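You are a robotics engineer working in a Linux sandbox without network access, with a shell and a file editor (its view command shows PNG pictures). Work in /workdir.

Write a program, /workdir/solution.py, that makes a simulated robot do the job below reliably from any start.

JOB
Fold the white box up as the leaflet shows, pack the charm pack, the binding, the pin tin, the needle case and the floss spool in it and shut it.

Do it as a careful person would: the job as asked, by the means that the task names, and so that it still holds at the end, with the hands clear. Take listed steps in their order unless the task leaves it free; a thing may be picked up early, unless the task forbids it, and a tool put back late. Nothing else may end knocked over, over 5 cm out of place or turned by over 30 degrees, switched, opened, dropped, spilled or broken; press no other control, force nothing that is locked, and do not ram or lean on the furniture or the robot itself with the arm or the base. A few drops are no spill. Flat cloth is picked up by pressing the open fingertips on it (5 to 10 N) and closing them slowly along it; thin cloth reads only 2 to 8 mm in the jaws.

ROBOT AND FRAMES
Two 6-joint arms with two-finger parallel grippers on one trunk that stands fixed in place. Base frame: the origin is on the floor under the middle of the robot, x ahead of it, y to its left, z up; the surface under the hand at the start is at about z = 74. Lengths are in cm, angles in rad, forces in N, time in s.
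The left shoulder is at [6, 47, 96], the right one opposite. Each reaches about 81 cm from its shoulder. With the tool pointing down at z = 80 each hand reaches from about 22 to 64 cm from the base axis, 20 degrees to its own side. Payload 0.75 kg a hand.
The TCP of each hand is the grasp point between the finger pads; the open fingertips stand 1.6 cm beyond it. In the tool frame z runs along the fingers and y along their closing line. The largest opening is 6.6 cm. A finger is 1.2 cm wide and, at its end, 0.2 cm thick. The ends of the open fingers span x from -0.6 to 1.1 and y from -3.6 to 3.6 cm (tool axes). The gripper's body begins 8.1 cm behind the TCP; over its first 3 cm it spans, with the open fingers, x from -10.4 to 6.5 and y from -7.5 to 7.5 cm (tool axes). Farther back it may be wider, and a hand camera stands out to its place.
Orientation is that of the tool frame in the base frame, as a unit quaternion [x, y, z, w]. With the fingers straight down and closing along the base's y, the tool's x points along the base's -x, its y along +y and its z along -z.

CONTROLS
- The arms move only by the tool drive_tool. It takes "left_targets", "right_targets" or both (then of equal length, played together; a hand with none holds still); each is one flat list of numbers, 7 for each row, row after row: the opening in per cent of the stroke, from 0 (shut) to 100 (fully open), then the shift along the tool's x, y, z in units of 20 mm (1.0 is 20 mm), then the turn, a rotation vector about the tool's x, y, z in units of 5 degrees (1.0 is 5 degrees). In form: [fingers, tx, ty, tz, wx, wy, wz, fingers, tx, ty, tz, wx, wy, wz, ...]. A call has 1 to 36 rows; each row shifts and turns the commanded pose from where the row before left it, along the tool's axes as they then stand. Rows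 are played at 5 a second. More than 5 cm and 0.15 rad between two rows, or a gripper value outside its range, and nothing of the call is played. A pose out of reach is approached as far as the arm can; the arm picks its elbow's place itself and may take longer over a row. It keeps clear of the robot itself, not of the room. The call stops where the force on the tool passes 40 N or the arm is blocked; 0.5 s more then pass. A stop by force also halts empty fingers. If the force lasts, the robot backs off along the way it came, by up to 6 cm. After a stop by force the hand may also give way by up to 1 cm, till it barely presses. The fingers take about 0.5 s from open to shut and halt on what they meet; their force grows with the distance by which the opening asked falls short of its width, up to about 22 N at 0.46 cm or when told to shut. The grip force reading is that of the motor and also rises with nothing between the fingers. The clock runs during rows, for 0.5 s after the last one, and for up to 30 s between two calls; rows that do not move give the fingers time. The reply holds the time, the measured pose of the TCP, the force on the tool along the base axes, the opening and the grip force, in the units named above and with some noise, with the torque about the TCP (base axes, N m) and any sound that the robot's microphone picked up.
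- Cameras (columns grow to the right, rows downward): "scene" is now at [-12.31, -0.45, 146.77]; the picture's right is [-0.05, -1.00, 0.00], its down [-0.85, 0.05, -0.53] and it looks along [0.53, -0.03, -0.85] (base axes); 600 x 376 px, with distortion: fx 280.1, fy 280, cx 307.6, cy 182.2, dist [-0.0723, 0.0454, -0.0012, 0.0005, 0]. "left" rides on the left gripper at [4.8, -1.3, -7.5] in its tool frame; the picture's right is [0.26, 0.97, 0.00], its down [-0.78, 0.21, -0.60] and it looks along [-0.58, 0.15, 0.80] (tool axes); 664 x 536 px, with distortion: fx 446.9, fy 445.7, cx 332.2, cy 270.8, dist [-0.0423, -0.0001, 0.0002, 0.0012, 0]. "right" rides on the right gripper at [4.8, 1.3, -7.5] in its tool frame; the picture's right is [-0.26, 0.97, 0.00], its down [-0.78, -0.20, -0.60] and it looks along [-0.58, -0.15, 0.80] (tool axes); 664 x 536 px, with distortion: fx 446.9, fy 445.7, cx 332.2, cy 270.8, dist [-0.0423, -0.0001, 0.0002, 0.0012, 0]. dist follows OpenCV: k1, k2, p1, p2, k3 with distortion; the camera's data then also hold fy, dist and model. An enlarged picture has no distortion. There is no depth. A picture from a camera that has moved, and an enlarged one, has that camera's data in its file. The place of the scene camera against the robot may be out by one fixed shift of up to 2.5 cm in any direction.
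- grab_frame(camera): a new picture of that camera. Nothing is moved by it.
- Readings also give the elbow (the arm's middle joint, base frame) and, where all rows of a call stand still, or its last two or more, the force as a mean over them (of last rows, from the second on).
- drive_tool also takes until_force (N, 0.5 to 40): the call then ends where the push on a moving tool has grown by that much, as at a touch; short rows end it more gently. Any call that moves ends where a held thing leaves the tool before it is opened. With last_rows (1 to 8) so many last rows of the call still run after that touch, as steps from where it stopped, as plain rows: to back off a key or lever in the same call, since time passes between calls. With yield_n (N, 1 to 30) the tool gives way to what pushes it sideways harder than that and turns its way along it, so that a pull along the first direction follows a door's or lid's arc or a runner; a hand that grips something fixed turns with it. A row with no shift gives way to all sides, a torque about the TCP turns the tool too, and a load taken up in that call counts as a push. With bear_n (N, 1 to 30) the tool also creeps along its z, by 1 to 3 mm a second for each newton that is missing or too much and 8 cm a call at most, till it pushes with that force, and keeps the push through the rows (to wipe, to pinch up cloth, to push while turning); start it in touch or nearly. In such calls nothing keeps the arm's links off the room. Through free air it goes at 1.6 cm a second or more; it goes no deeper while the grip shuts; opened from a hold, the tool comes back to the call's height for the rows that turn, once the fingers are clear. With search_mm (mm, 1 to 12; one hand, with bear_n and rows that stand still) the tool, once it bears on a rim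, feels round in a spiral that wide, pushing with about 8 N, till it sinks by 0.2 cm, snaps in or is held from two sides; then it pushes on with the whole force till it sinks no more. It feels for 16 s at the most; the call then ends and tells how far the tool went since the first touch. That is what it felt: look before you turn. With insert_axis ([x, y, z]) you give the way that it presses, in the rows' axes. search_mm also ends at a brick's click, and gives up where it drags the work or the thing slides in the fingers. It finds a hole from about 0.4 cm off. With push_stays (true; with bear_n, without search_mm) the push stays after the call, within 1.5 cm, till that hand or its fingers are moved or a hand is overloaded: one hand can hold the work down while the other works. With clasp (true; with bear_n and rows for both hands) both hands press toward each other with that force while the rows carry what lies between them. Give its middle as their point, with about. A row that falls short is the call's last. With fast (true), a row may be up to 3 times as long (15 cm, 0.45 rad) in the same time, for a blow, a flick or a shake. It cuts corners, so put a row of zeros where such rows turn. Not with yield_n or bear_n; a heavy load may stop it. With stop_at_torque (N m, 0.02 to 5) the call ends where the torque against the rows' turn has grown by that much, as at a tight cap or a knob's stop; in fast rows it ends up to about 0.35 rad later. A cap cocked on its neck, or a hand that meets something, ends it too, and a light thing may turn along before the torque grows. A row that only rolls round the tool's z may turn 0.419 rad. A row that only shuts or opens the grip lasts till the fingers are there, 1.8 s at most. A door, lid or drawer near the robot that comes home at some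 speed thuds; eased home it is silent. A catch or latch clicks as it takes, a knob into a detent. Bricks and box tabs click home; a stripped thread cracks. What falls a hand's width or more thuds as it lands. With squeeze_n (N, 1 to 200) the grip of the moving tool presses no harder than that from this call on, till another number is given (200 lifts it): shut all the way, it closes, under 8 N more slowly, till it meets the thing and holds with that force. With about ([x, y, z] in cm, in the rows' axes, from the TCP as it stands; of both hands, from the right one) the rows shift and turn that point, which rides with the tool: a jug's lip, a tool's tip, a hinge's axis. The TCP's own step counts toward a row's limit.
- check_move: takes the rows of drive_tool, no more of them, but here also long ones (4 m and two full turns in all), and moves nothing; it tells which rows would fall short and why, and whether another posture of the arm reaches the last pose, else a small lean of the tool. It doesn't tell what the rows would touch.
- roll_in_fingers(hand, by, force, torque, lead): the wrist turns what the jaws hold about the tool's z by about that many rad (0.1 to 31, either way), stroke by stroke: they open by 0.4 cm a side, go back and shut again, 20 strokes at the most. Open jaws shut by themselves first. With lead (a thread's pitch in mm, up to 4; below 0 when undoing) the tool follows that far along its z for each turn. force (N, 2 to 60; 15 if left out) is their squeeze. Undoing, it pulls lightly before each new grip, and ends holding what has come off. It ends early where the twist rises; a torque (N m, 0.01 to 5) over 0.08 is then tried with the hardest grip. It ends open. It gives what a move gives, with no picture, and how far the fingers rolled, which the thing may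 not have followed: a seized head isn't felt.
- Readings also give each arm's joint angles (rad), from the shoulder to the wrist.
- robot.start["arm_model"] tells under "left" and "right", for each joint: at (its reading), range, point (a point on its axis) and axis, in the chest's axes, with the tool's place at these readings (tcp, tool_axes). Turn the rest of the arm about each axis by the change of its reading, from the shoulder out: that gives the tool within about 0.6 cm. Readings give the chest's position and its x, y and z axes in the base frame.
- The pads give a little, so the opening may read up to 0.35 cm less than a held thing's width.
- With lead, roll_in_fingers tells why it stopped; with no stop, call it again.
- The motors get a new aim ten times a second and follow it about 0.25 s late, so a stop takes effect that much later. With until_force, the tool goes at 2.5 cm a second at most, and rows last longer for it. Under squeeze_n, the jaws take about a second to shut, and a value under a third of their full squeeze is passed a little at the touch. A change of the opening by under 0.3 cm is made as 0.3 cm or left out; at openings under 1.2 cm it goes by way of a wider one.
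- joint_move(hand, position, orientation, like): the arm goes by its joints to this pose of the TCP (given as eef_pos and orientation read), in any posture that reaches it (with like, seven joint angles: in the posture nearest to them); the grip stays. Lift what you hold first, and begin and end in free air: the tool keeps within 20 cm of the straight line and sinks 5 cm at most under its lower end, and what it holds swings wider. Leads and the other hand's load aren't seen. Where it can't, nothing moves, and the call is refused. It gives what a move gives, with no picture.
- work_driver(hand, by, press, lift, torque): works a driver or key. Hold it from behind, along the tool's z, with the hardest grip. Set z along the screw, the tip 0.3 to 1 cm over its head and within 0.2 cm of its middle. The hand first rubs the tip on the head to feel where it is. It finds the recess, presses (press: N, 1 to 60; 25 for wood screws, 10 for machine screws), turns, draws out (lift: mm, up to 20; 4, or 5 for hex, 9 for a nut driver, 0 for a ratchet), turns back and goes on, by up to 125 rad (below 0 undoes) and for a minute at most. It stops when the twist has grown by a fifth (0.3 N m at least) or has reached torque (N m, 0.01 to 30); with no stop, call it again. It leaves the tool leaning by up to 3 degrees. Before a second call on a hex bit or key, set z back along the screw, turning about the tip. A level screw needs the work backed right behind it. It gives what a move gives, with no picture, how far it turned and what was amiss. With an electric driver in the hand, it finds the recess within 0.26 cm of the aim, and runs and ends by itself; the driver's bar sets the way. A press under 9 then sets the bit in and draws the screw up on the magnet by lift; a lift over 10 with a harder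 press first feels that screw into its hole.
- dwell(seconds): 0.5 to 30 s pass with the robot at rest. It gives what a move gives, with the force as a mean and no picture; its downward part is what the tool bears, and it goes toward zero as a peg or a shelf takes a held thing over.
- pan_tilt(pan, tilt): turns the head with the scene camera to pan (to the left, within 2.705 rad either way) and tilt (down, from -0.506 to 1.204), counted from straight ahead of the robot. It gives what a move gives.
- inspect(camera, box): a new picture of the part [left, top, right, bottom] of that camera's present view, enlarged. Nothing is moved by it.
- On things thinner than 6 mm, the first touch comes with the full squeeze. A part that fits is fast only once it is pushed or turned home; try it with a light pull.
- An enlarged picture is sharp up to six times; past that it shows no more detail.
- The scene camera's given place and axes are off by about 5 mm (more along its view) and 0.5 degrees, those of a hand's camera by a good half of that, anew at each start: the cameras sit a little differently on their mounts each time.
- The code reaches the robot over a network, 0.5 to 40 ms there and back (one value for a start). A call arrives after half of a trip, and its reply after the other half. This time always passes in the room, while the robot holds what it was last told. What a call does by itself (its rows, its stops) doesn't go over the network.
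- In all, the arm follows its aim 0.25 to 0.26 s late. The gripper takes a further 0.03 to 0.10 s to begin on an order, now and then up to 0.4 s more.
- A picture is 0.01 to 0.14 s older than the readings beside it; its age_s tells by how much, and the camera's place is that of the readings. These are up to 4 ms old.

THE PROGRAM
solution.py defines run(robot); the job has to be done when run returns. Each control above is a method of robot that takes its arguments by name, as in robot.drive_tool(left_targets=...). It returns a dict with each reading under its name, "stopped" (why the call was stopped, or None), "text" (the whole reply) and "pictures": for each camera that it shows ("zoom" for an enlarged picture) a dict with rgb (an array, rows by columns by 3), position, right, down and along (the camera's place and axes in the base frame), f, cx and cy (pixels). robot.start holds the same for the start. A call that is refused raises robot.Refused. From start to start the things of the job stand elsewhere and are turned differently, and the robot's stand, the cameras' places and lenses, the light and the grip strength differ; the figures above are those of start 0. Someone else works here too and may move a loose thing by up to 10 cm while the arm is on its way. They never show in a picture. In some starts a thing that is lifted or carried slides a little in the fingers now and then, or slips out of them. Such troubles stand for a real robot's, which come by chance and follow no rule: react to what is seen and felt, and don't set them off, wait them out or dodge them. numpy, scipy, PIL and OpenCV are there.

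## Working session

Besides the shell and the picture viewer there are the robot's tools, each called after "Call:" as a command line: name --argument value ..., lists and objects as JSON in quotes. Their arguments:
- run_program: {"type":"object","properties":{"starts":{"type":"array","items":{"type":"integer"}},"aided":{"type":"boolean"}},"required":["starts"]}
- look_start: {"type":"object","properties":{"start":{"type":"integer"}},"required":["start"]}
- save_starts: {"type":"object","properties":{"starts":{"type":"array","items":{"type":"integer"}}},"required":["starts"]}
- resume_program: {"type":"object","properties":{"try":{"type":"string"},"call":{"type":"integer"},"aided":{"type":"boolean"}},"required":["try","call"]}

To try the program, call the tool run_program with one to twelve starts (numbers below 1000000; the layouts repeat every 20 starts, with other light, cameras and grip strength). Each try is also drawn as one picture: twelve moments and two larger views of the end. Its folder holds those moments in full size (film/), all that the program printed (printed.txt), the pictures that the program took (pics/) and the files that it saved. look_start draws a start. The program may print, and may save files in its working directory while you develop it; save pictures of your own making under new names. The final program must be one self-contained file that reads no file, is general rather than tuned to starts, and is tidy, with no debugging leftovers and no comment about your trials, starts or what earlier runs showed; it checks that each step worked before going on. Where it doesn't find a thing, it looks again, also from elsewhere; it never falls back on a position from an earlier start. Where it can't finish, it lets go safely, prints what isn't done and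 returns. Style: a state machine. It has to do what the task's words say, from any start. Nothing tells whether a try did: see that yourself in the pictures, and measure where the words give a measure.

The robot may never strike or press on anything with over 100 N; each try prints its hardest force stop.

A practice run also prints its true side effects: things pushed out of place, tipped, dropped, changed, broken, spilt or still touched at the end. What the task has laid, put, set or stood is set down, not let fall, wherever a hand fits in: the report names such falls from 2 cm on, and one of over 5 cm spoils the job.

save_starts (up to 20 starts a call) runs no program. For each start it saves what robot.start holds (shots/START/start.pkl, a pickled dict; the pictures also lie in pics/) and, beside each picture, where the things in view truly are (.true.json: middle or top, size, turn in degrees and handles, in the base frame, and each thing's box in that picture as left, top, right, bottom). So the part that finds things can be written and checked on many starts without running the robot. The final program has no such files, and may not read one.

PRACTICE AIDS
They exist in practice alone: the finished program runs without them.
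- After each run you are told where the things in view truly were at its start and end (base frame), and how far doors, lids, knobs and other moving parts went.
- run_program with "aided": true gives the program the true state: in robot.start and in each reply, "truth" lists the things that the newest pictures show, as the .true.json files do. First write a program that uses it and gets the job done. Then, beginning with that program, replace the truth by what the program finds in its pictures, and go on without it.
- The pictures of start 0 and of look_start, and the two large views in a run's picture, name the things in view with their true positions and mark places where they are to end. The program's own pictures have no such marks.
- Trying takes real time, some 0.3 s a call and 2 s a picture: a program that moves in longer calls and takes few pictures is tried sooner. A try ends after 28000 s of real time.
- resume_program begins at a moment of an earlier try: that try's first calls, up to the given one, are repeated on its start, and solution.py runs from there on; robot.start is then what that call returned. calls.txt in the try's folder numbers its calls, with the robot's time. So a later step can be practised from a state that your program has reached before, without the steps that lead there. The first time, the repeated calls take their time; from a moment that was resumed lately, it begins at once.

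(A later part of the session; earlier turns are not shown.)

```bash
cd /workdir; cat lib.py lib2.py lib3.py
```

```text
import numpy as np, pickle, json, time
from scipy.spatial.transform import Rotation as Rot, Slerp

DOWN = np.array([[-1,0,0],[0,1,0],[0,0,-1.]])
def rot(axis, deg):
    if isinstance(axis,str): axis={'x':[1,0,0],'y':[0,1,0],'z':[0,0,1]}[axis]
    a=np.array(axis,float); return Rot.from_rotvec(a/np.linalg.norm(a)*np.radians(deg)).as_matrix()
def meas(r,h):
    return np.array(r[h+'_eef_pos'],float), Rot.from_quat(r[h+'_orientation']).as_matrix()
class Bot:
    def __init__(s, robot):
        s.r = robot; s.last = robot.start; s.log=[]
        s.cmd = {h:meas(robot.start,h) for h in ('left','right')}
        s.g={h:min(100,robot.start[h+'_gripper_width']/6.6*100) for h in ('left','right')}
    def note(s,tag,r):
        s.log.append((tag,{k:v for k,v in r.items() if k not in('pictures',)},{h:s.cmd[h] for h in s.cmd}))
        if 'left_eef_pos' in r: s.last=r
    def save(s): pickle.dump(s.log,open('log.pkl','wb'))
    def rows(s,h,way,step=3.0,turn=0.12):
        out=[]
        for w in way:
            p,R=np.array(w[0],float),w[1]
            if len(w)>2 and w[2] is not None: g1=w[2]
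            else: g1=s.g[h]
            p0,R0 = s.cmd[h]
            rv = Rot.from_matrix(R0.T@R).as_rotvec()
            n = int(max(1,np.ceil(np.linalg.norm(p-p0)/step-1e-6),np.ceil(np.linalg.norm(rv)/turn-1e-6)))
            Rc=R0
            for i in range(n):
                out.append([float(x) for x in [g1]+list(Rc.T@(p-p0)/n/2)+list(np.degrees(rv/n)/5)])
                Rc = Rc@Rot.from_rotvec(rv/n).as_matrix()
            s.cmd[h]=(p,R); s.g[h]=g1
        return out
    def path(s,h,way,step=3.0,turn=0.12,tag='',quiet=False,**kw):
        rows=s.rows(h,way,step,turn)
        for i in range(0,len(rows),36):
            r = s.r.drive_tool(**{h+'_targets':sum(rows[i:i+36],[])},**kw)
            s.note(tag,r)
            if r['stopped']:
                s.cmd[h]=meas(r,h); break
        if not quiet: s.show(h,tag,r)
        return r
    def show(s,h,tag,r):
        p,R=meas(r,h)
        print(f"{tag} {h[0]} t={r['t']} cmd={np.round(s.cmd[h][0],2)} err={np.round(p-s.cmd[h][0],2)} rerr={np.round(np.degrees(Rot.from_matrix(R@s.cmd[h][1].T).as_rotvec()),1)} F={r[h+'_contact_force']} w={r[h+'_gripper_width']} {r['stopped'] or ''}")
    def go(s,h,p,R=None,g=None,**kw):
        return s.path(h,[(p,s.cmd[h][1] if R is None else R,g)],**kw)
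    def pic(s,cam,tag=''):
        r=s.r.grab_frame(camera=cam); s.note('pic '+cam+' '+tag,r); return r
    def zoom(s,cam,box,tag=''):
        r=s.r.inspect(camera=cam,box=[int(x) for x in box]); s.note('zoom '+cam+' '+tag,r); return r
    def zoom_at(s,cam,pic,P,w):
        d=np.array(P)-pic['position']; z=d@pic['along']
        x,y=d@pic['right']/z,d@pic['down']/z
        r2=x*x+y*y; k=1+pic['dist'][0]*r2+pic['dist'][1]*r2*r2
        cx,cy=pic['cx']+pic['f']*x*k,pic['cy']+pic['f']*y*k
        H,W=pic['rgb'].shape[:2]
        hw=w/2/z*pic['f']; hh=hw*H/W
        return s.zoom(cam,[max(0,cx-hw),max(0,cy-hh),min(W,cx+hw),min(H,cy+hh)])
def tool(yaw=0,tilt=0,toward=0):
    """yaw: turn about the vertical; tilt: fingers lean so that they point toward azimuth 'toward'."""
    ax=[np.sin(np.radians(toward)),-np.cos(np.radians(toward)),0]
    return rot(ax,tilt)@rot('z',yaw)@DOWN
from kin import Arm, IDX
CAL={0:{'left':[0.94,1.25,-1.42,-2.98,1.52,2.69],'right':[1.37,0.34,-0.09,-3.24,-2.11,1.01]}}
SHORT={'left side':'Ls','right side':'Rs','front wall':'Fw','wall top':'Wt','inner wall':'Iw','back wall':'Bw','left front ear':'LF','right front ear':'RF','left back ear':'LB','right back ear':'RB','lid':'Lid','lid flap':'Tk','left lid wing':'LW','right lid wing':'RW'}
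class Dev(Bot):
    """Works in true coordinates of the fingertip point (tool z + 1.6), in the frame of the box."""
    def __init__(s,robot,start=0,box=None):
        super().__init__(robot)
        am=pickle.load(open(f'/workdir/shots/{start}/start.pkl','rb'))['arm_model']
        s.arm={h:Arm(am[h]) for h in ('left','right')}
        s.dq={h:np.radians(CAL[start][h]) for h in s.arm}
        s.q={h:np.array(robot.start[h+'_joint angles'])[IDX] for h in s.arm}
        s.c,s.Rb=np.array([43.08,22.2,74.]),rot('z',-6.2)
        s.ang={}
    def tips(s,h,r=None):
        r=r or s.last; p,R=meas(r,h); q=np.array(r[h+'_joint angles'])[IDX]; A=s.arm[h]
        p0,R0=A.fk(q); p1,R1=A.fk(q+s.dq[h]); Rt=R1@R0.T@R
        return s.Rb.T@(p+p1-p0+1.6*Rt[:,2]-s.c), s.Rb.T@Rt
    def conv(s,h,p,R):
        R=s.Rb@R; p=s.c+s.Rb@np.array(p,float)-1.6*R[:,2]; A=s.arm[h]
        q,e=A.ik(p,R,np.array(s.last[h+'_joint angles'])[IDX])
        if e>0.1: print('IK miss',h,p.round(1),round(e,2))
        p0,R0=A.fk(q); p1,R1=A.fk(q-s.dq[h])
        return p+p1-p0,R1@R0.T@R
    def mv(s,h,way,tag='',step=2.0,say=True,**kw):
        if not isinstance(way,list): way=[way]
        r=s.path(h,[s.conv(h,w[0],w[1])+tuple(w[2:]) for w in way],step=step,tag=tag,quiet=True,**kw)
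        if say: s.tell(h,tag,r,way[-1][0])
        return r
    def settle(s,h,p,R,g=None,n=2,tag='',axes=(1,1,1),**kw):
        p=np.array(p,float); off=np.zeros(3)
        s.mv(h,(p,R,g),say=False,**kw)
        for i in range(n):
            e=(p-s.tips(h)[0])*axes
            if np.abs(e).max()<0.08: break
            off+=e; s.mv(h,(p+off,R,g),say=False)
        s.tell(h,tag,s.last,p); return off
    def tell(s,h,tag,r,aim=None):
        p,R=s.tips(h,r); F=s.Rb.T@np.array(r[h+'_contact_force'])
        snd=[l for l in r['text'].split('\n') if 'sound' in l or 'heard' in l]
        print(f"[{len(s.log)}] {tag} {h[0]} aim={np.round(aim,1) if aim is not None else ''} tip={np.round(p,2)} F={np.round(F).astype(int)} w={r[h+'_gripper_width']} {(r['stopped'] or '')[:60]} {snd or ''} | {s.truth(r)}")
    def truth(s,r):
        out=''
        for t in r.get('truth') or []:
            n=t['name'][10:]
            if t['name']=='white box':
                d=s.Rb.T@(np.array(t['centre'])-s.c); s.tb=t
                dy=t['yaw']-np.degrees(np.arctan2(s.Rb[1,0],s.Rb[0,0]))
                if np.abs(d-[0,0,0.1]).max()>0.15 or abs(dy)>0.7 or t['tilt']: out+=f"box{np.round(d,1)} yaw{dy:.0f} tilt{t['tilt']} "
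            elif t['name'].startswith('white box') and n in SHORT:
                s.ang[SHORT[n]]=t['now']
                if abs(t['now'])>0.5: out+=f"{SHORT[n]}={t['now']:.0f} "
        return out
    def rebox(s,r=None):
        r=r or s.last; T={t['name']:t for t in r['truth']}; t=T['white box']
        yaw=t['yaw']
        for n,k in (('front wall',180),('back wall',0),('left side',90),('right side',-90)):
            if 'white box '+n in T:
                d=np.array(T['white box '+n]['pivot'])-t['centre']
                y=np.degrees(np.arctan2(d[1],d[0]))-90-k; y=(y+180)%360-180
                yaw=0.5*(yaw+y) if abs(yaw-y)<2 else y; break
        s.c,s.Rb=np.r_[t['centre'][:2],74.],rot('z',yaw)
        print('box',s.c,round(yaw,1))
def hand_on(H,out,phi,w,d=0.0,z=0.0,flip=1):
    """Pose of the tip centre when the inner fingertip is d inside hinge point H; out = outward unit vector; phi = inward lean."""
    out=np.array(out,float); up=np.array([0,0,1.]); a=np.radians(phi)
    y=out*np.cos(a)+up*np.sin(a); zt=out*np.sin(a)-up*np.cos(a)
    p=np.array(H,float)-d*out+z*up+y*w/2
    y=y*flip
    return p,np.array([np.cross(y,zt),y,zt]).T
def still(b,h,g,n=1,tag='',say=True,**kw):
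    b.g[h]=g
    r=b.r.drive_tool(**{h+'_targets':[g,0,0,0,0,0,0]*n},**kw); b.note(tag,r)
    if say: b.tell(h,tag,r)
    return r
def raw(b,h,rows,tag='',say=True,**kw):
    r=b.r.drive_tool(**{h+'_targets':[float(x) for row in rows for x in row]},**kw); b.note(tag,r); b.g[h]=rows[-1][0]
    b.cmd[h]=meas(r,h)
    if say: b.tell(h,tag,r)
    return r
import numpy as np, pickle
from scipy.spatial.transform import Rotation as Rot
from kin import Arm, IDX
from lib import rot, meas, DOWN, tool, SHORT, CAL
np.set_printoptions(suppress=True,linewidth=200)
KJ=np.array([43,265,227,10,37,10.4])*100
UP=np.array([0,0,1.])
def rv(v): return Rot.from_rotvec(v).as_matrix()
def rl(R): return Rot.from_matrix(R).as_rotvec()
class Hand:
    """Poses are those of the point between the fingertips, in the frame of the box."""
    def __init__(s,rig,name,am,dq):
        s.rig=rig; s.n=name; s.arm=Arm(am); s.dq=np.radians(dq)
        s.cmd=meas(rig.last,name); s.g=rig.last[name+'_gripper_width']; s.off=np.zeros(6); s.aim=None
    @property
    def q(s): return np.array(s.rig.last[s.n+'_joint angles'])[IDX]
    @property
    def w(s): return s.rig.last[s.n+'_gripper_width']
    @property
    def F(s): return s.rig.Rb.T@np.array(s.rig.last[s.n+'_contact_force'])
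    def pose(s):
        b=s.rig; p,R=meas(b.last,s.n); q=s.q
        p0,R0=s.arm.fk(q); p1,R1=s.arm.fk(q+s.dq); Rt=R1@R0.T@R
        return b.Rb.T@(p+p1-p0+1.6*Rt[:,2]-b.c), b.Rb.T@Rt
    def conv(s,p,R,push=None,at=None,q=None):
        b=s.rig; p=np.array(p,float)
        at=b.c+b.Rb@(p if at is None else np.array(at,float))
        R=b.Rb@R; p=b.c+b.Rb@p-1.6*R[:,2]; A=s.arm
        q,e=A.ik(p,R,s.q if q is None else q)
        if e>0.1: print('IK miss',s.n,p.round(1),round(e,2),q.round(2))
        d=-s.dq
        if push is not None:
            f=b.Rb@np.array(push,float); d=d+A.jac(q).T@np.r_[f,np.cross(at-p,f)]/KJ
        p0,R0=A.fk(q); p1,R1=A.fk(q+d)
        p,R=p+p1-p0,R1@R0.T@R
        tip=p+1.6*R[:,2]+s.off[:3]; R=rv(s.off[3:])@R
        return tip-1.6*R[:,2],R,q
    def rows(s,way,step,turn):
        out=[]; q=None
        for w in way:
            w=tuple(w)+(None,)*(5-len(w)); p,R,q=s.conv(w[0],w[1],w[3],w[4],q)
            g0=s.g; g1=g0 if w[2] is None else w[2]; p0,R0=s.cmd; r=rl(R0.T@R)
            n=int(max(1,np.ceil(np.linalg.norm(p-p0)/step-1e-6),np.ceil(np.linalg.norm(r)/turn-1e-6)))
            for i in range(n):
                out.append(np.r_[np.clip(g1/6.6*100,0,100),(R0@rv(r*i/n)).T@(p-p0)/n/2,np.degrees(r/n)/5])
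            s.cmd=(p,R); s.g=g1; s.aim=w
        return out
    def go(s,way,tag=None,step=2.5,turn=0.12,**kw):
        if not isinstance(way,list): way=[way]
        rows=s.rows(way,step,turn)
        for i in range(0,len(rows),36):
            r=s.rig.call('drive_tool',**{s.n+'_targets':[float(x) for x in np.ravel(rows[i:i+36])]},**kw)
            if r['stopped']:
                print('   STOP',r['stopped'][:90]); s.cmd=meas(r,s.n); break
        if tag is not None: s.tell(tag)
        return r
    def err(s):
        p,R=s.pose(); return np.r_[np.array(s.aim[0])-p,rl(s.aim[1]@R.T)]
    def learn(s,mask=(1,1,1,1,1,1),gain=1.0):
        e=s.err()*mask*gain; Rb=s.rig.Rb
        s.off=np.clip(s.off+np.r_[Rb@e[:3],Rb@e[3:]],-np.r_[[1.5]*3,[.08]*3],np.r_[[1.5]*3,[.08]*3])
    def settle(s,way,tag=None,n=3,mask=(1,1,1,1,1,1),tol=0.1,**kw):
        s.go(way,**kw)
        for i in range(n):
            e=s.err()*mask
            if np.abs(e[:3]).max()<tol and np.abs(e[3:]).max()<tol/10: break
            s.learn(mask,0.8); s.go(s.aim)
        if tag is not None: s.tell(tag)
    def tell(s,tag):
        e=-s.err(); p,R=s.pose()
        print(f"[{s.rig.n}] {tag} {s.n[0]} p={np.round(p,1)} e={np.round(e[:3],2)} {np.round(np.degrees(e[3:]),1)} F={np.round(s.F).astype(int)} w={s.w} g={s.rig.last[s.n+'_finger_force']} | {s.rig.truth()}")
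class Rig:
    def __init__(s,robot,start=0,n=0):
        s.r=robot; s.last=robot.start; s.n=n; s.ang={}; s.T={}
        am=pickle.load(open(f'/workdir/shots/{start}/start.pkl','rb'))['arm_model']
        s.c,s.Rb=np.array([43.08,22.2,74.]),rot('z',-6.2)
        s.L,s.R=[Hand(s,h,am[h],CAL[start][h]) for h in ('left','right')]
        s.take(robot.start)
    def take(s,r):
        if 'left_eef_pos' in r: s.last=r
        for t in r.get('truth') or []:
            s.T[t['name']]=t
            if t['name'][10:] in SHORT: s.ang[SHORT[t['name'][10:]]]=t['now']
        for l in r['text'].split('\n'):
            if any(k in l.lower() for k in ('sound','click','thud','crack')): print('   SOUND',l[:100])
    def call(s,f,**kw):
        r=getattr(s.r,f)(**kw); s.n+=1; s.take(r); return r
    def pic(s,cam): return s.call('grab_frame',camera=cam)['pictures'][cam]
    def look(s,w=45,at=(0,5,3)):
        pic=s.r.start['pictures']['scene'] if 'scene' in s.r.start.get('pictures',{}) else s.pic('scene')
        d=s.c+s.Rb@np.array(at,float)-pic['position']; z=d@pic['along']
        cx,cy=pic['cx']+pic['f']*(d@pic['right'])/z,pic['cy']+pic['f']*(d@pic['down'])/z
        hw=w/2/z*pic['f']; hh=hw*376/600
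        return s.call('inspect',camera='scene',box=[int(max(0,cx-hw)),int(max(0,cy-hh)),int(cx+hw),int(cy+hh)])
    def boxpose(s):
        t=s.T['white box']; yaw=t['yaw']; ys=[]
        for a,b,k in (('left side','right side',0),('front wall','back wall',90)):
            if 'white box '+a in s.T and 'white box '+b in s.T:
                d=np.array(s.T['white box '+b]['pivot'])-s.T['white box '+a]['pivot']
                ys.append((np.degrees(np.arctan2(d[1],d[0]))-k+180)%360-180)
        if ys and abs(np.mean(ys)-yaw)<1.5: yaw=np.mean(ys)
        return np.r_[t['centre'][:2],74.],yaw
    def truth(s):
        if 'white box' not in s.T: return ''
        t=s.T['white box']; c,yaw=s.boxpose(); d=s.Rb.T@(np.array(t['centre'])-s.c); out=''
        dy=yaw-np.degrees(np.arctan2(s.Rb[1,0],s.Rb[0,0]))
        if np.abs(d-[0,0,0.1]).max()>0.15 or abs(dy)>0.7 or t['tilt']: out+=f"box{np.round(d,1)} yaw{dy:.0f} tilt{t['tilt']} "
        old=getattr(s,'old',{}); s.old=dict(s.ang)
        return out+' '.join(f'{k}={v:.0f}' for k,v in s.ang.items() if abs(v-old.get(k,0))>0.6)
    def rebox(s):
        s.c,yaw=s.boxpose(); s.Rb=rot('z',yaw); print('box',s.c[:2],round(yaw,1),' '.join(f'{k}={v:.0f}' for k,v in s.ang.items() if abs(v)>0.5))
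def straddle(tip,out,lean,w,flip):
    """Pose with the inner fingertip at 'tip', the outer one toward 'out', leaning inward by 'lean' degrees."""
    out=np.array(out,float); a=np.radians(lean)
    y=out*np.cos(a)+UP*np.sin(a); z=out*np.sin(a)-UP*np.cos(a)
    return np.array(tip,float)+y*w/2,np.array([np.cross(y*flip,z),y*flip,z]).T
import numpy as np, pickle
from scipy.spatial.transform import Rotation as Rot
from kin import Arm, IDX
from lib import rot, meas, DOWN, tool, SHORT, CAL
import lib2
from lib2 import KJ, UP, rv, rl, straddle
PLAY=np.radians([0.25,0.55,0.46,0.2,0.13,0.32])
class Hand:
    """Poses are those of the point between the fingertips, in the frame of the box."""
    def __init__(s,rig,name,am,dq):
        s.rig=rig; s.n=name; s.arm=Arm(am); s.dq=np.radians(dq)
        s.side=np.zeros(6); s.g=s.w; s.aim=None; s.sync()
    @property
    def q(s): return np.array(s.rig.last[s.n+'_joint angles'])[IDX]
    @property
    def w(s): return s.rig.last[s.n+'_gripper_width']
    @property
    def F(s): return s.rig.Rb.T@np.array(s.rig.last[s.n+'_contact_force'])
    def moved(s,p,R,q,d):
        p0,R0=s.arm.fk(q); p1,R1=s.arm.fk(q+d); return p+p1-p0,R1@R0.T@R
    def world(s):
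        p,R=s.moved(*meas(s.rig.last,s.n),s.q,s.dq); return p+1.6*R[:,2],R
    def pose(s):
        b=s.rig; p,R=s.world(); return b.Rb.T@(p-b.c),b.Rb.T@R
    def sync(s):
        s.cmd=s.moved(*meas(s.rig.last,s.n),s.q,PLAY*s.side); p,R=s.world(); s.goal=(p,R,np.zeros(6))
        s.qg,_=s.arm.ik(p-1.6*R[:,2],R,s.q+s.dq)
    def rows(s,way,step,turn):
        b=s.rig; out=[]; miss=False
        for w in way:
            w=tuple(w)+(None,)*(5-len(w)); s.aim=w
            p1,R1=b.c+b.Rb@np.array(w[0],float),b.Rb@w[1]; f1=np.zeros(6)
            if w[3] is not None:
                f1=np.r_[b.Rb@w[3],b.Rb@np.cross((0*UP if w[4] is None else np.array(w[4])-w[0])+1.6*w[1][:,2],w[3])]
            if w[2] is not None: s.g=w[2]
            p0,R0,f0=s.goal; r=rl(R0.T@R1)
            swing=np.cross(R0[:,2],R1[:,2]); swing*=np.arctan2(np.linalg.norm(swing),R0[:,2]@R1[:,2])/max(np.linalg.norm(swing),1e-9)
            twist=rl((rv(swing)@R0).T@R1)[2]
            turned=lambda t:rv(swing*t)@R0@rv([0,0,twist*t])
            if abs(twist)>0.3:
                q=s.qg
                for t in np.linspace(0,1,7)[1:]: R=turned(t); q,e=s.arm.ik(p0+(p1-p0)*t-1.6*R[:,2],R,q)
                if abs(q[5])>np.pi: twist-=np.sign(twist)*2*np.pi
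            n=int(max(1,np.ceil(np.linalg.norm(p1-p0)/step-1e-6),np.ceil(np.hypot(np.linalg.norm(swing),twist)/turn-1e-6)))
            for t in np.arange(1,n+1)/n:
                R=turned(t); p=p0+(p1-p0)*t-1.6*R[:,2]
                q,e=s.arm.ik(p,R,s.qg)
                if (e>0.1 or abs(q[5])>3.08) and not miss: miss=True; print('IK miss',s.n,p.round(1),round(e,2),q.round(2))
                s.side=np.clip(s.side+(q-s.qg)/np.radians(0.12),-1,1); s.qg=q
                p,R=s.moved(p,R,q,-s.dq+PLAY*s.side+s.arm.jac(q).T@(f0+(f1-f0)*t)/KJ)
                pc,Rc=s.cmd; d=rl(Rc.T@R); m=int(max(1,np.ceil(np.linalg.norm(p-pc)/4.9),np.ceil(np.linalg.norm(d)/0.148)))
                for i in range(m): out.append(np.r_[np.clip(s.g/6.6*100,0,100),(Rc@rv(d*i/m)).T@(p-pc)/m/2,np.degrees(d/m)/5])
                s.cmd=(p,R)
            s.goal=(p1,R1,f1)
        return out
    def go(s,way,tag=None,step=2.5,turn=0.11,free=False,**kw):
        if not isinstance(way,list): way=[way]
        rows=s.rows(way,step,turn)
        for i in range(0,len(rows),36):
            r=s.rig.call('drive_tool',**{s.n+'_targets':[float(x) for x in np.ravel(rows[i:i+36])]},**kw)
            if r['stopped']:
                print('   STOP',r['stopped'][:90]); s.side[:]=0; s.sync(); break
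        if free: s.sync()
        if tag is not None: s.tell(tag)
        return r
    def fly(s,way,tag=None,step=3.2,**kw): return s.go(way,tag,step=step,free=True,**kw)
    def err(s):
        p,R=s.pose(); return np.r_[np.array(s.aim[0])-p,rl(s.aim[1]@R.T)]
    def settle(s,way,tag=None,n=2,tol=0.15,**kw):
        s.fly(way,**kw)
        for i in range(n):
            e=s.err()
            if np.abs(e[:3]).max()<tol and np.abs(e[3:]).max()<tol/10: break
            s.fly(s.aim)
        if tag is not None: s.tell(tag)
    tell=lib2.Hand.tell
class Rig(lib2.Rig):
    def __init__(s,robot,start=0,resume=False):
        if resume: robot.start=robot.dwell(seconds=0.5)
        s.r=robot; s.last=robot.start; s.n=int(resume); s.ang={}; s.T={}
        am=pickle.load(open(f'/workdir/shots/{start}/start.pkl','rb'))['arm_model']
        s.c,s.Rb=np.array([43.08,22.2,74.]),rot('z',-6.2)
        s.L,s.R=[Hand(s,h,am[h],CAL[start][h]) for h in ('left','right')]
        s.take(robot.start); s.old=dict(s.ang)
        if resume: s.n=resume+1
```

```bash
cd /workdir; cat fold.py
```

```text
from lib3 import *
def cosd(a): return np.cos(np.radians(a))
def sind(a): return np.sin(np.radians(a))
U,V=np.array([1.,0,0]),np.array([0,1.,0])
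class Straddle:
    """One fingertip pins the card inside a crease, the other one works the panel outside it."""
    def __init__(s,H,out,flip): s.H=H; s.out=np.array(out,float); s.flip=flip; s.lean=0; s.trim=0
    def tip(s):
        p,R=s.H.pose(); return p-s.flip*R[:,1]*s.H.w/2
    def at(s,tip,lean,w): return straddle(tip,s.out,lean,w,s.flip)
    def work(s,lean,w,g,N,tag=None,bias=2,n=None,**kw):
        H=s.H; tip=s.tip(); l0,w0=s.lean,H.w
        n=n or int(max(1,np.ceil(abs(lean-l0)/5.5),np.ceil(abs(w-w0)/0.45)))
        H.go([s.at(tip,l0+(lean-l0)*t,w0+(w-w0)*t)+(g if abs(g-w0)<1.0 else w0+(g-w0)*t,-(N+s.trim*(N>0))*UP-bias*s.out,tip) for t in np.arange(1,n+1)/n],tag,**kw)
        s.lean=lean
        if N>0: s.trim=np.clip(s.trim+0.5*(N+3-H.F[2]),-7,4)
def gap_for(th,d,lean):
    """Opening at which the outer fingertip holds the panel at angle th."""
    n=np.array([sind(th),-cosd(th)])
    return (0.15-n@[-d,0.15])/(n@[cosd(lean),sind(lean)])-0.3
def stroke(b,H,hinge,out,flip,W,th0,last,N=14,S=6,hold=12,v=True):
    hinge=np.array(hinge,float); out=np.array(out,float); A=Straddle(H,out,flip)
    t=(lambda x:x) if v else (lambda x:None)
    first=th0<6
    if th0<12: N,S=N+5,11
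    d=0.3 if first else min(W-0.6,6.0-W*cosd(th0)); A.lean=l0=-2.5 if first else -1
    w0=min(6.6,d+W*cosd(th0)+0.6)
    tip=hinge-d*out
    H.fly(A.at(tip+7*UP,l0,w0)+(w0,),squeeze_n=S)
    H.settle(A.at(tip+1.2*UP,l0,w0))
    H.go([A.at(tip-0.1*UP,l0,w0),A.at(tip-0.1*UP,l0,w0)+(w0,-5*UP,tip)],step=0.5)
    start=A.tip(); d=(hinge-start)@out
    A.work(l0,w0,w0,N,bias=0)
    wc=d+W*cosd(th0)-0.15
    A.work(l0,wc,wc-0.6,N,t('close'),n=3)
    top=45 if th0<55 else 32
    wend=max(0.5,gap_for(last,d,min(top,38)))
    if th0<30: A.work(top,H.w-(0.1 if first else 0.5),H.w-0.95,N,t('roll'))
    else:
        for l in (top/3,top*2/3,min(top,38)):
            A.work(l,max(wend,H.w-0.7),max(wend,H.w-0.95),N,t(f'roll{l:.0f}'))
        for i in range(7):
            w=H.w; A.work(A.lean,max(wend,w-0.6),max(wend,w-0.9),N,t('squeeze'),squeeze_n=10)
            if not b.last['stopped'] and (H.w>w-0.2 or H.w<wend+0.2): break
        if H.w<wend+0.4: b.call('dwell',seconds=hold); H.tell(f'held {wend:.2f}')
    A.work(A.lean-8,min(6.6,H.w+2),min(6.6,H.w+2.2),N*0.7,bias=0,squeeze_n=200)
    A.work(3,6.6,6.6,N*0.6,bias=0)
    A.work(3,6.6,6.6,0,bias=0)
    tip=A.tip(); H.fly([A.at(tip+0.8*UP,3,6.6),A.at(tip+7.5*UP,3,6.6)])
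    print('   d',d.round(2),'drift',(tip-start).round(2),end=' '); b.rebox()
def pin(b,H,p,R,N=15,w=6.6):
    p=np.array(p,float)
    H.fly((p+6*UP,R,w),squeeze_n=200); H.fly((p+1.2*UP,R)); H.go([(p+0.1*UP,R),(p+0.1*UP,R,w,-5*UP)],step=0.5)
    H.go((H.pose()[0],R,w,-N*UP))
def unpin(b,H):
    p,R=H.pose(); H.fly([(p,R),(p+0.8*UP,R),(p+7*UP,R)])
def frame(y,pref):
    y=np.array(y,float); y/=np.linalg.norm(y); z=np.array(pref,float); z=z-(z@y)*y; z/=np.linalg.norm(z)
    return np.array([np.cross(y,z),y,z]).T
def shift(b,H,c,yaw,s=1,ths=80):
    R=tool(90); p=np.array([s*(9.15+3.0*cosd(ths)),0,2.0])
    H.fly((p+6*UP,R,5),squeeze_n=200); H.settle((p,R,5)); H.go([(p,R,2),(p,R,0),(p,R,0),(p,R,0)])
    b.rebox(); p,R=H.pose()
    Q=b.Rb.T@rot('z',yaw); p1=b.Rb.T@(np.r_[c,74]-b.c)+Q@p
    H.go([(p+(p1-p)*t,rv(rl(Q)*t)@R,0) for t in np.linspace(0,1,8)[1:]])
    p,R=H.pose()
    H.fly([(p,R,2),(p,R,5),(p,R,5),(p+6*UP,R,5)]); b.rebox()
def approach(b,H,p,near=52):
    d=(b.c+b.Rb@p-H.arm.pt[0])*[1,1,0]; n=np.linalg.norm(d)
    return b.Rb.T@d/n*np.tan(np.arcsin(np.clip((n-near)/21.6,0,0.7)))-UP
def ear_pose(b,H,s,e,ths,th,flip,r=4.6,h=3.0,w=0):
    a=s*U*cosd(ths)+UP*sind(ths); n0=s*U*sind(ths)-UP*cosd(ths)
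    d=e*V*cosd(th)-n0*sind(th); n=n0*cosd(th)+e*V*sind(th)
    p=np.array([s*9.15,e*9.3,0.15])+h*a+r*d; R=frame(n,approach(b,H,p)+(0.4*d if flip>0 else 0))
    if (R[:,0]@d)*flip>0: R=R@rot('z',180)
    return p,R,w
def ear(b,H,s,e,flip,last=150,hold=5):
    ths=min(b.ang['Rs' if s>0 else 'Ls'],86); th0=b.ang[('R' if s>0 else 'L')+('B' if e>0 else 'F')]
    p,R,w=ear_pose(b,H,s,e,ths,th0,flip,w=3.0)
    H.fly((p+5*UP,R,w),squeeze_n=200); H.settle((p,R,w))
    H.go([(p,R,w) for w in (1,0,0,0)])
    h=3.0+(H.pose()[0]-p)[2]
    P=lambda th,w=0:ear_pose(b,H,s,e,ths,th,flip,h=h,w=w)
    H.go([P(th) for th in np.linspace(th0,last,31)[1:]],'ear')
    b.call('dwell',seconds=hold)
    H.go([P(th) for th in np.linspace(last,90,12)[1:]])
    p,R,w=P(90,3.0); H.fly([(p,R,w),(p,R,w),(p,R,w),(p+5*UP,R,w)]); b.rebox()
def both(b,lw,rw,tag=None,**kw):
    rows=[H.rows(w,2.5,0.11) for H,w in ((b.L,lw),(b.R,rw))]; n=max(map(len,rows))
    rows=[r+[np.r_[r[-1][0],np.zeros(6)]]*(n-len(r)) for r in rows]
    r=b.call('drive_tool',left_targets=[float(x) for x in np.ravel(rows[0])],right_targets=[float(x) for x in np.ravel(rows[1])],**kw)
    if r['stopped']: print('   STOP',r['stopped'][:90])
    if tag: b.L.tell(tag); b.R.tell(tag)
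def ray(a): return np.array([0,-cosd(a),sind(a)])
def chain(a,h,r,off=0.15):
    """Point on the outer face of the inner wall, r from its crease, with the front wall at a and the two top creases at h in all."""
    return np.array([0,-9.66,0.15])+4.79*ray(a)+0.67*ray(a+h/2)+r*ray(a+h)+off*ray(a+h-90)
def far_at(tip,lean,w):
    """Pose with the far fingertip at tip, the hand leaning back toward -v."""
    y=np.array([0,cosd(lean),sind(lean)]); return np.array(tip)-y*w/2,frame(y,[0,sind(lean),-cosd(lean)]),w
def near_at(tip,lean,w=6.6):
    p,R,w=far_at(tip,lean,w); return p+R[:,1]*w,R,w
def lift_flap(b,H,last=80):
    l=5; E=lambda a,h:chain(a,h,4.48,0)
    p=E(0,0)-0.7*V
    H.fly(near_at(p+6*UP,l),squeeze_n=200); H.settle(near_at(p+1.0*UP,l))
    p[2]=0.1; tip=lambda:H.pose()[0]-H.pose()[1][:,1]*H.w/2
    H.go([near_at(p,l),near_at(p,l)+(-4*UP,p)],step=0.5); p[2]=tip()[2]
    H.go([near_at(p+d*V,l)+(-n*UP+f*V,p) for d,f,n in ((0.2,2,3),(0.45,3,3),(0.65,6,3),(0.7,7,8),(0.7,7,12))])
    o=tip()-E(0,0); o[0]=0
    for part in ([(0,0,7,8),(0,4,7,10),(0,10,7,13),(0,20,6,17),(0,30,5,21),(2,40,4,25)],[(5,50,3,28)]+[(a,62,2,30) for a in (12,20,30,40,50,60,70,last)]):
        H.go([near_at(E(a,h)+o,l)+(f*V,E(a,h)) for a,h,f,l in part],'lift')
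    b.call('dwell',seconds=5)
    p=tip()
    H.fly([near_at(p+[0,-2,2],30),near_at(p+[0,-6,3],30),near_at(p+[0,-14,5],30)],'off')
def drag(b,H,d):
    p,R=H.pose(); H.go([(p+np.array(d)*t,R,None,-10*UP+5*np.array(d)/np.linalg.norm(d)) for t in np.linspace(0,1,8)[1:]])
    H.go((H.pose()[0],R,None,-16*UP),'drag'); b.rebox()
def roll_in(b,H,a0,h0,r=3.6):
    def P(a,h,w=6.6,back=0):
        tip=chain(a,h,r,0.15+back)-V*0.25*np.clip((170-a-h)/60,0,1)
        l=np.interp(h,[90,165],[28,0])
        if h>=90: w=min(6.6,(tip[1]+9.83+np.interp(h,[90,120],[2.0,0]))/cosd(l))
        return far_at(tip,l,w)
    p,R,w=P(a0,h0,3,1.5)
    H.fly((p+[0,-3,3],R,w),squeeze_n=200); H.settle((p,R,w))
    H.go([P(a0+(65-a0)*t,h0+(max(h0,50)-h0)*t,3+3.6*t) for t in np.linspace(0,1,8)],'up')
    for hs in (range(55,76,5),range(80,101,5),range(105,121,5),range(125,151,5),range(155,181,5)):
        H.go([P(np.interp(h,[50,90,120,140],[65,75,86,90]),h) for h in hs],'roll')
    p,R,w=P(90,180); H.go([(p,R,0)]*5,'squeeze'); b.look()
    p,R=H.pose(); H.fly([(p,R,3)]*3+[(p+7*UP,R,3)],'off')
def bite(b,H,hinge,out,flip,W,top=45,d=0.5,N=20,S=14,l0=-3.3,share=0.4,gap=0.6,tag=None,hold=0):
    hinge=np.array(hinge,float); out=np.array(out,float); A=Straddle(H,out,flip); A.lean=l0
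    w0=min(6.6,d+W+gap); tip=hinge-d*out
    H.fly(A.at(tip+7*UP,l0,w0)+(w0,),squeeze_n=S)
    H.settle(A.at(tip+1.2*UP,l0,w0))
    H.go([A.at(tip+0.3*UP,l0,w0),A.at(tip+0.3*UP,l0,w0)+(w0,-5*UP,tip+share*w0*out)],step=0.5)
    tip=A.tip(); wc=d+W-0.15
    H.go([A.at(tip,l0,w)+(g,-N*UP,tip+share*w*out) for w,g in ((w0,w0),(w0,w0),(w0-0.3,wc-0.6),(wc,wc-0.6),(wc,wc-0.6),(wc,wc-0.6))],tag and 'close')
    tip=A.tip(); w=H.w
    H.go([A.at(tip,l,w-0.1*l/45)+(w-0.95,-N*(1-0.4*max(l,0)/45)*UP-2*out,tip) for l in np.linspace(l0,top,int(top/5.5)+2)[1:]],tag and 'roll'); A.lean=top
    if hold: b.call('dwell',seconds=hold)
    peak=dict(b.ang)
    A.work(A.lean-4,6.6,6.6,10,bias=0,squeeze_n=200,n=3)
    A.work(3,6.6,6.6,8,bias=0)
    A.work(3,6.6,6.6,0,bias=0)
    tip=A.tip(); H.fly([A.at(tip+0.8*UP,3,6.6),A.at(tip+7.5*UP,3,6.6)])
    return peak
def chisel(b,H,h0,last=78):
    l=30; E=lambda a,h,r=4.48:chain(a,h,r,0.15)
    p=E(0,h0)*[1,1,0]
    H.fly(near_at(p-1.2*V+6*UP,l),squeeze_n=200); H.settle(near_at(p-1.2*V+0.8*UP,l))
    H.go([near_at(p-1.2*V+0.05*UP,l),near_at(p+0.3*V+0.05*UP,l),near_at(p+0.5*V+0.4*UP,l)],'under',step=0.5)
    H.go([near_at(E(a,h,3.6),l) for a,h in ((3,20),(8,28),(15,34),(25,38),(35,42))],'lift')
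    H.go([near_at(E(a,h,3.6),l) for a,h in ((45,45),(55,52),(65,60),(72,68),(last,75))],'lift')
    b.call('dwell',seconds=5)
    p=H.pose()[0]-H.pose()[1][:,1]*H.w/2
    H.fly([near_at(p+[0,-2,1],30),near_at(p+[0,-6,2],30),near_at(p+[0,-14,4],30)],'off')
def stroke(b,H,hinge,out,flip,W,th0,last,N=15,hold=12,v=None,top=42,Nf=28):
    hinge=np.array(hinge,float); out=np.array(out,float); A=Straddle(H,out,flip); t=lambda x:x if v else None
    flat=th0<8; l0=-3 if flat else -1.5; A.lean=l0
    d=1.0 if flat else min(W if th0>55 else W-1.5,5.8-W*cosd(th0)); w0=min(6.6,d+W*cosd(th0)+0.7); tip=hinge-d*out
    def P(l,w,g,N,share=0,bias=0): return A.at(tip,l,w)+(g,-(N+A.trim*(N>0))*UP-bias*out,tip+share*w*out*cosd(l))
    def trim(N,gain=0.9): e=N+2-H.F[2]; A.trim=np.clip(A.trim+gain*e,-12,12); return abs(e)
    H.fly(A.at(tip+7.5*UP,l0,w0)+(w0,),squeeze_n=8 if th0<30 else 14)
    H.settle(A.at(tip+1.2*UP,l0,w0))
    tip=tip-0.3*UP; H.go([A.at(tip,l0,w0),P(l0,w0,w0,6)],step=0.5)
    start=tip=A.tip(); d=(hinge-tip)@out; wc=d+W*cosd(th0)-0.15
    for i in range(3):
        H.go(P(l0,w0,w0,N,0.15))
        if trim(N)<2.5: break
    H.go([P(l0,w,g,N,0.1) for w,g in ((w0-0.3,wc-0.5),(wc,wc-0.5),(wc,wc-0.5),(wc,wc-0.5))],t('close'))
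    w=H.w
    if flat:
        H.go([P(l,w,w-0.3,N+3,0.5) for l in (-4.5,-5.5,-5.5)],t('seat')); w=H.w
        H.go([P(l,w,w-0.8,N+3,sh) for l,sh in ((-4,0.3),(-2.5,0.15),(-1,0))]+[P(l,w-0.1*l/45,w-0.9,N,0,1) for l in np.linspace(0,top,int(top/5.5)+2)[1:]],t('roll'),squeeze_n=10); A.lean=top
    elif th0<30:
        H.go([P(l,w-0.5*l/45,w-0.95,N,0,1) for l in np.linspace(l0,top,int(top/5.5)+2)[1:]],t('roll')); A.lean=top
    else:
        top=min(top,42 if th0<55 else 38); th=min(last,138); wend=max(0.9,gap_for(th,d,top))
        for l in (top/3,top*2/3,top):
            w=H.w; w1=min(w,max(wend,w-0.8)); trim(N+3*l/top,0.5)
            H.go([P(A.lean+(l-A.lean)*x,w+(w1-w)*x,w1-0.2,N,0,1) for x in (1/3,2/3,1)],t(f'roll{l:.0f}')); A.lean=l
        for i in range(6):
            w=H.w; w1=max(wend,w-0.6)
            if w<wend+0.25: break
            H.go([P(top,w+(w1-w)*x,max(wend-0.2,w-0.9),N,0,1) for x in (0.5,1)],t('squeeze'))
            if H.w>w-0.2: break
        o=np.array([d-H.w*cosd(top),0.15+H.w*sind(top)]); r=np.hypot(*o); th=180-np.degrees(np.arctan2(o[1],o[0])-0.15/r)
        if v: print('   r',r.round(2),'th',th.round())
        if th>115 and d>W-1.5:
            w=max(H.w,2.4); outer=lambda:H.pose()[0]+flip*H.pose()[1][:,1]*H.w/2; O=outer()
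            def Q(l,N,sink=0):
                o=O-sink*(UP+0.6*out); return A.at(o-w*(out*cosd(l)+UP*sind(l)),l,w)+(w,-(N+A.trim*0.5)*UP-0.05*N*out,o)
            H.go([Q(top+(10-top)*x,N+(Nf-6-N)*min(1,x*2),0.2*x) for x in np.linspace(0,1,6)[1:]],t('pivot'),squeeze_n=200); sink=0.2
            for i in range(7):
                sink+=np.clip((Nf-H.F[2])/35,-0.2,0.2)
                H.go([Q(10,Nf-6,sink)]*8,t('press'))
            b.call('dwell',seconds=hold); H.tell('held')
            O=outer(); H.go([Q(10+(top-10)*x,N+5-5*x,-0.4*x) for x in np.linspace(0,1,6)[1:]],t('back')); tip=A.tip(); tip[2]=min(tip[2],start[2]+0.1)
        elif th>100: b.call('dwell',seconds=hold)
    w=H.w; l=A.lean; l1=max(l-6,min(l,20))
    H.go([P(l+(l1-l)*x,w+(6.6-w)*x,w+(6.6-w)*x,N*0.7) for x in np.linspace(0,1,int((6.6-w)/0.5)+2)[1:]],squeeze_n=200)
    H.go([P(3,6.6,6.6,N*0.6),P(3,6.6,6.6,0)])
    tip=A.tip(); H.fly([A.at(tip+0.8*UP,3,6.6),A.at(tip+7.5*UP,3,6.6)])
    print('   d',d.round(2),'trim',round(A.trim),'drift',(tip-start).round(2),end=' '); b.rebox()
def crease(b,H,name,hinge,out,flip,W,last,rest,n=7,**kw):
    for i in range(n):
        if b.ang[name]>rest: break
        stroke(b,H,hinge,out,flip,W,b.ang[name],last,**kw)
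```

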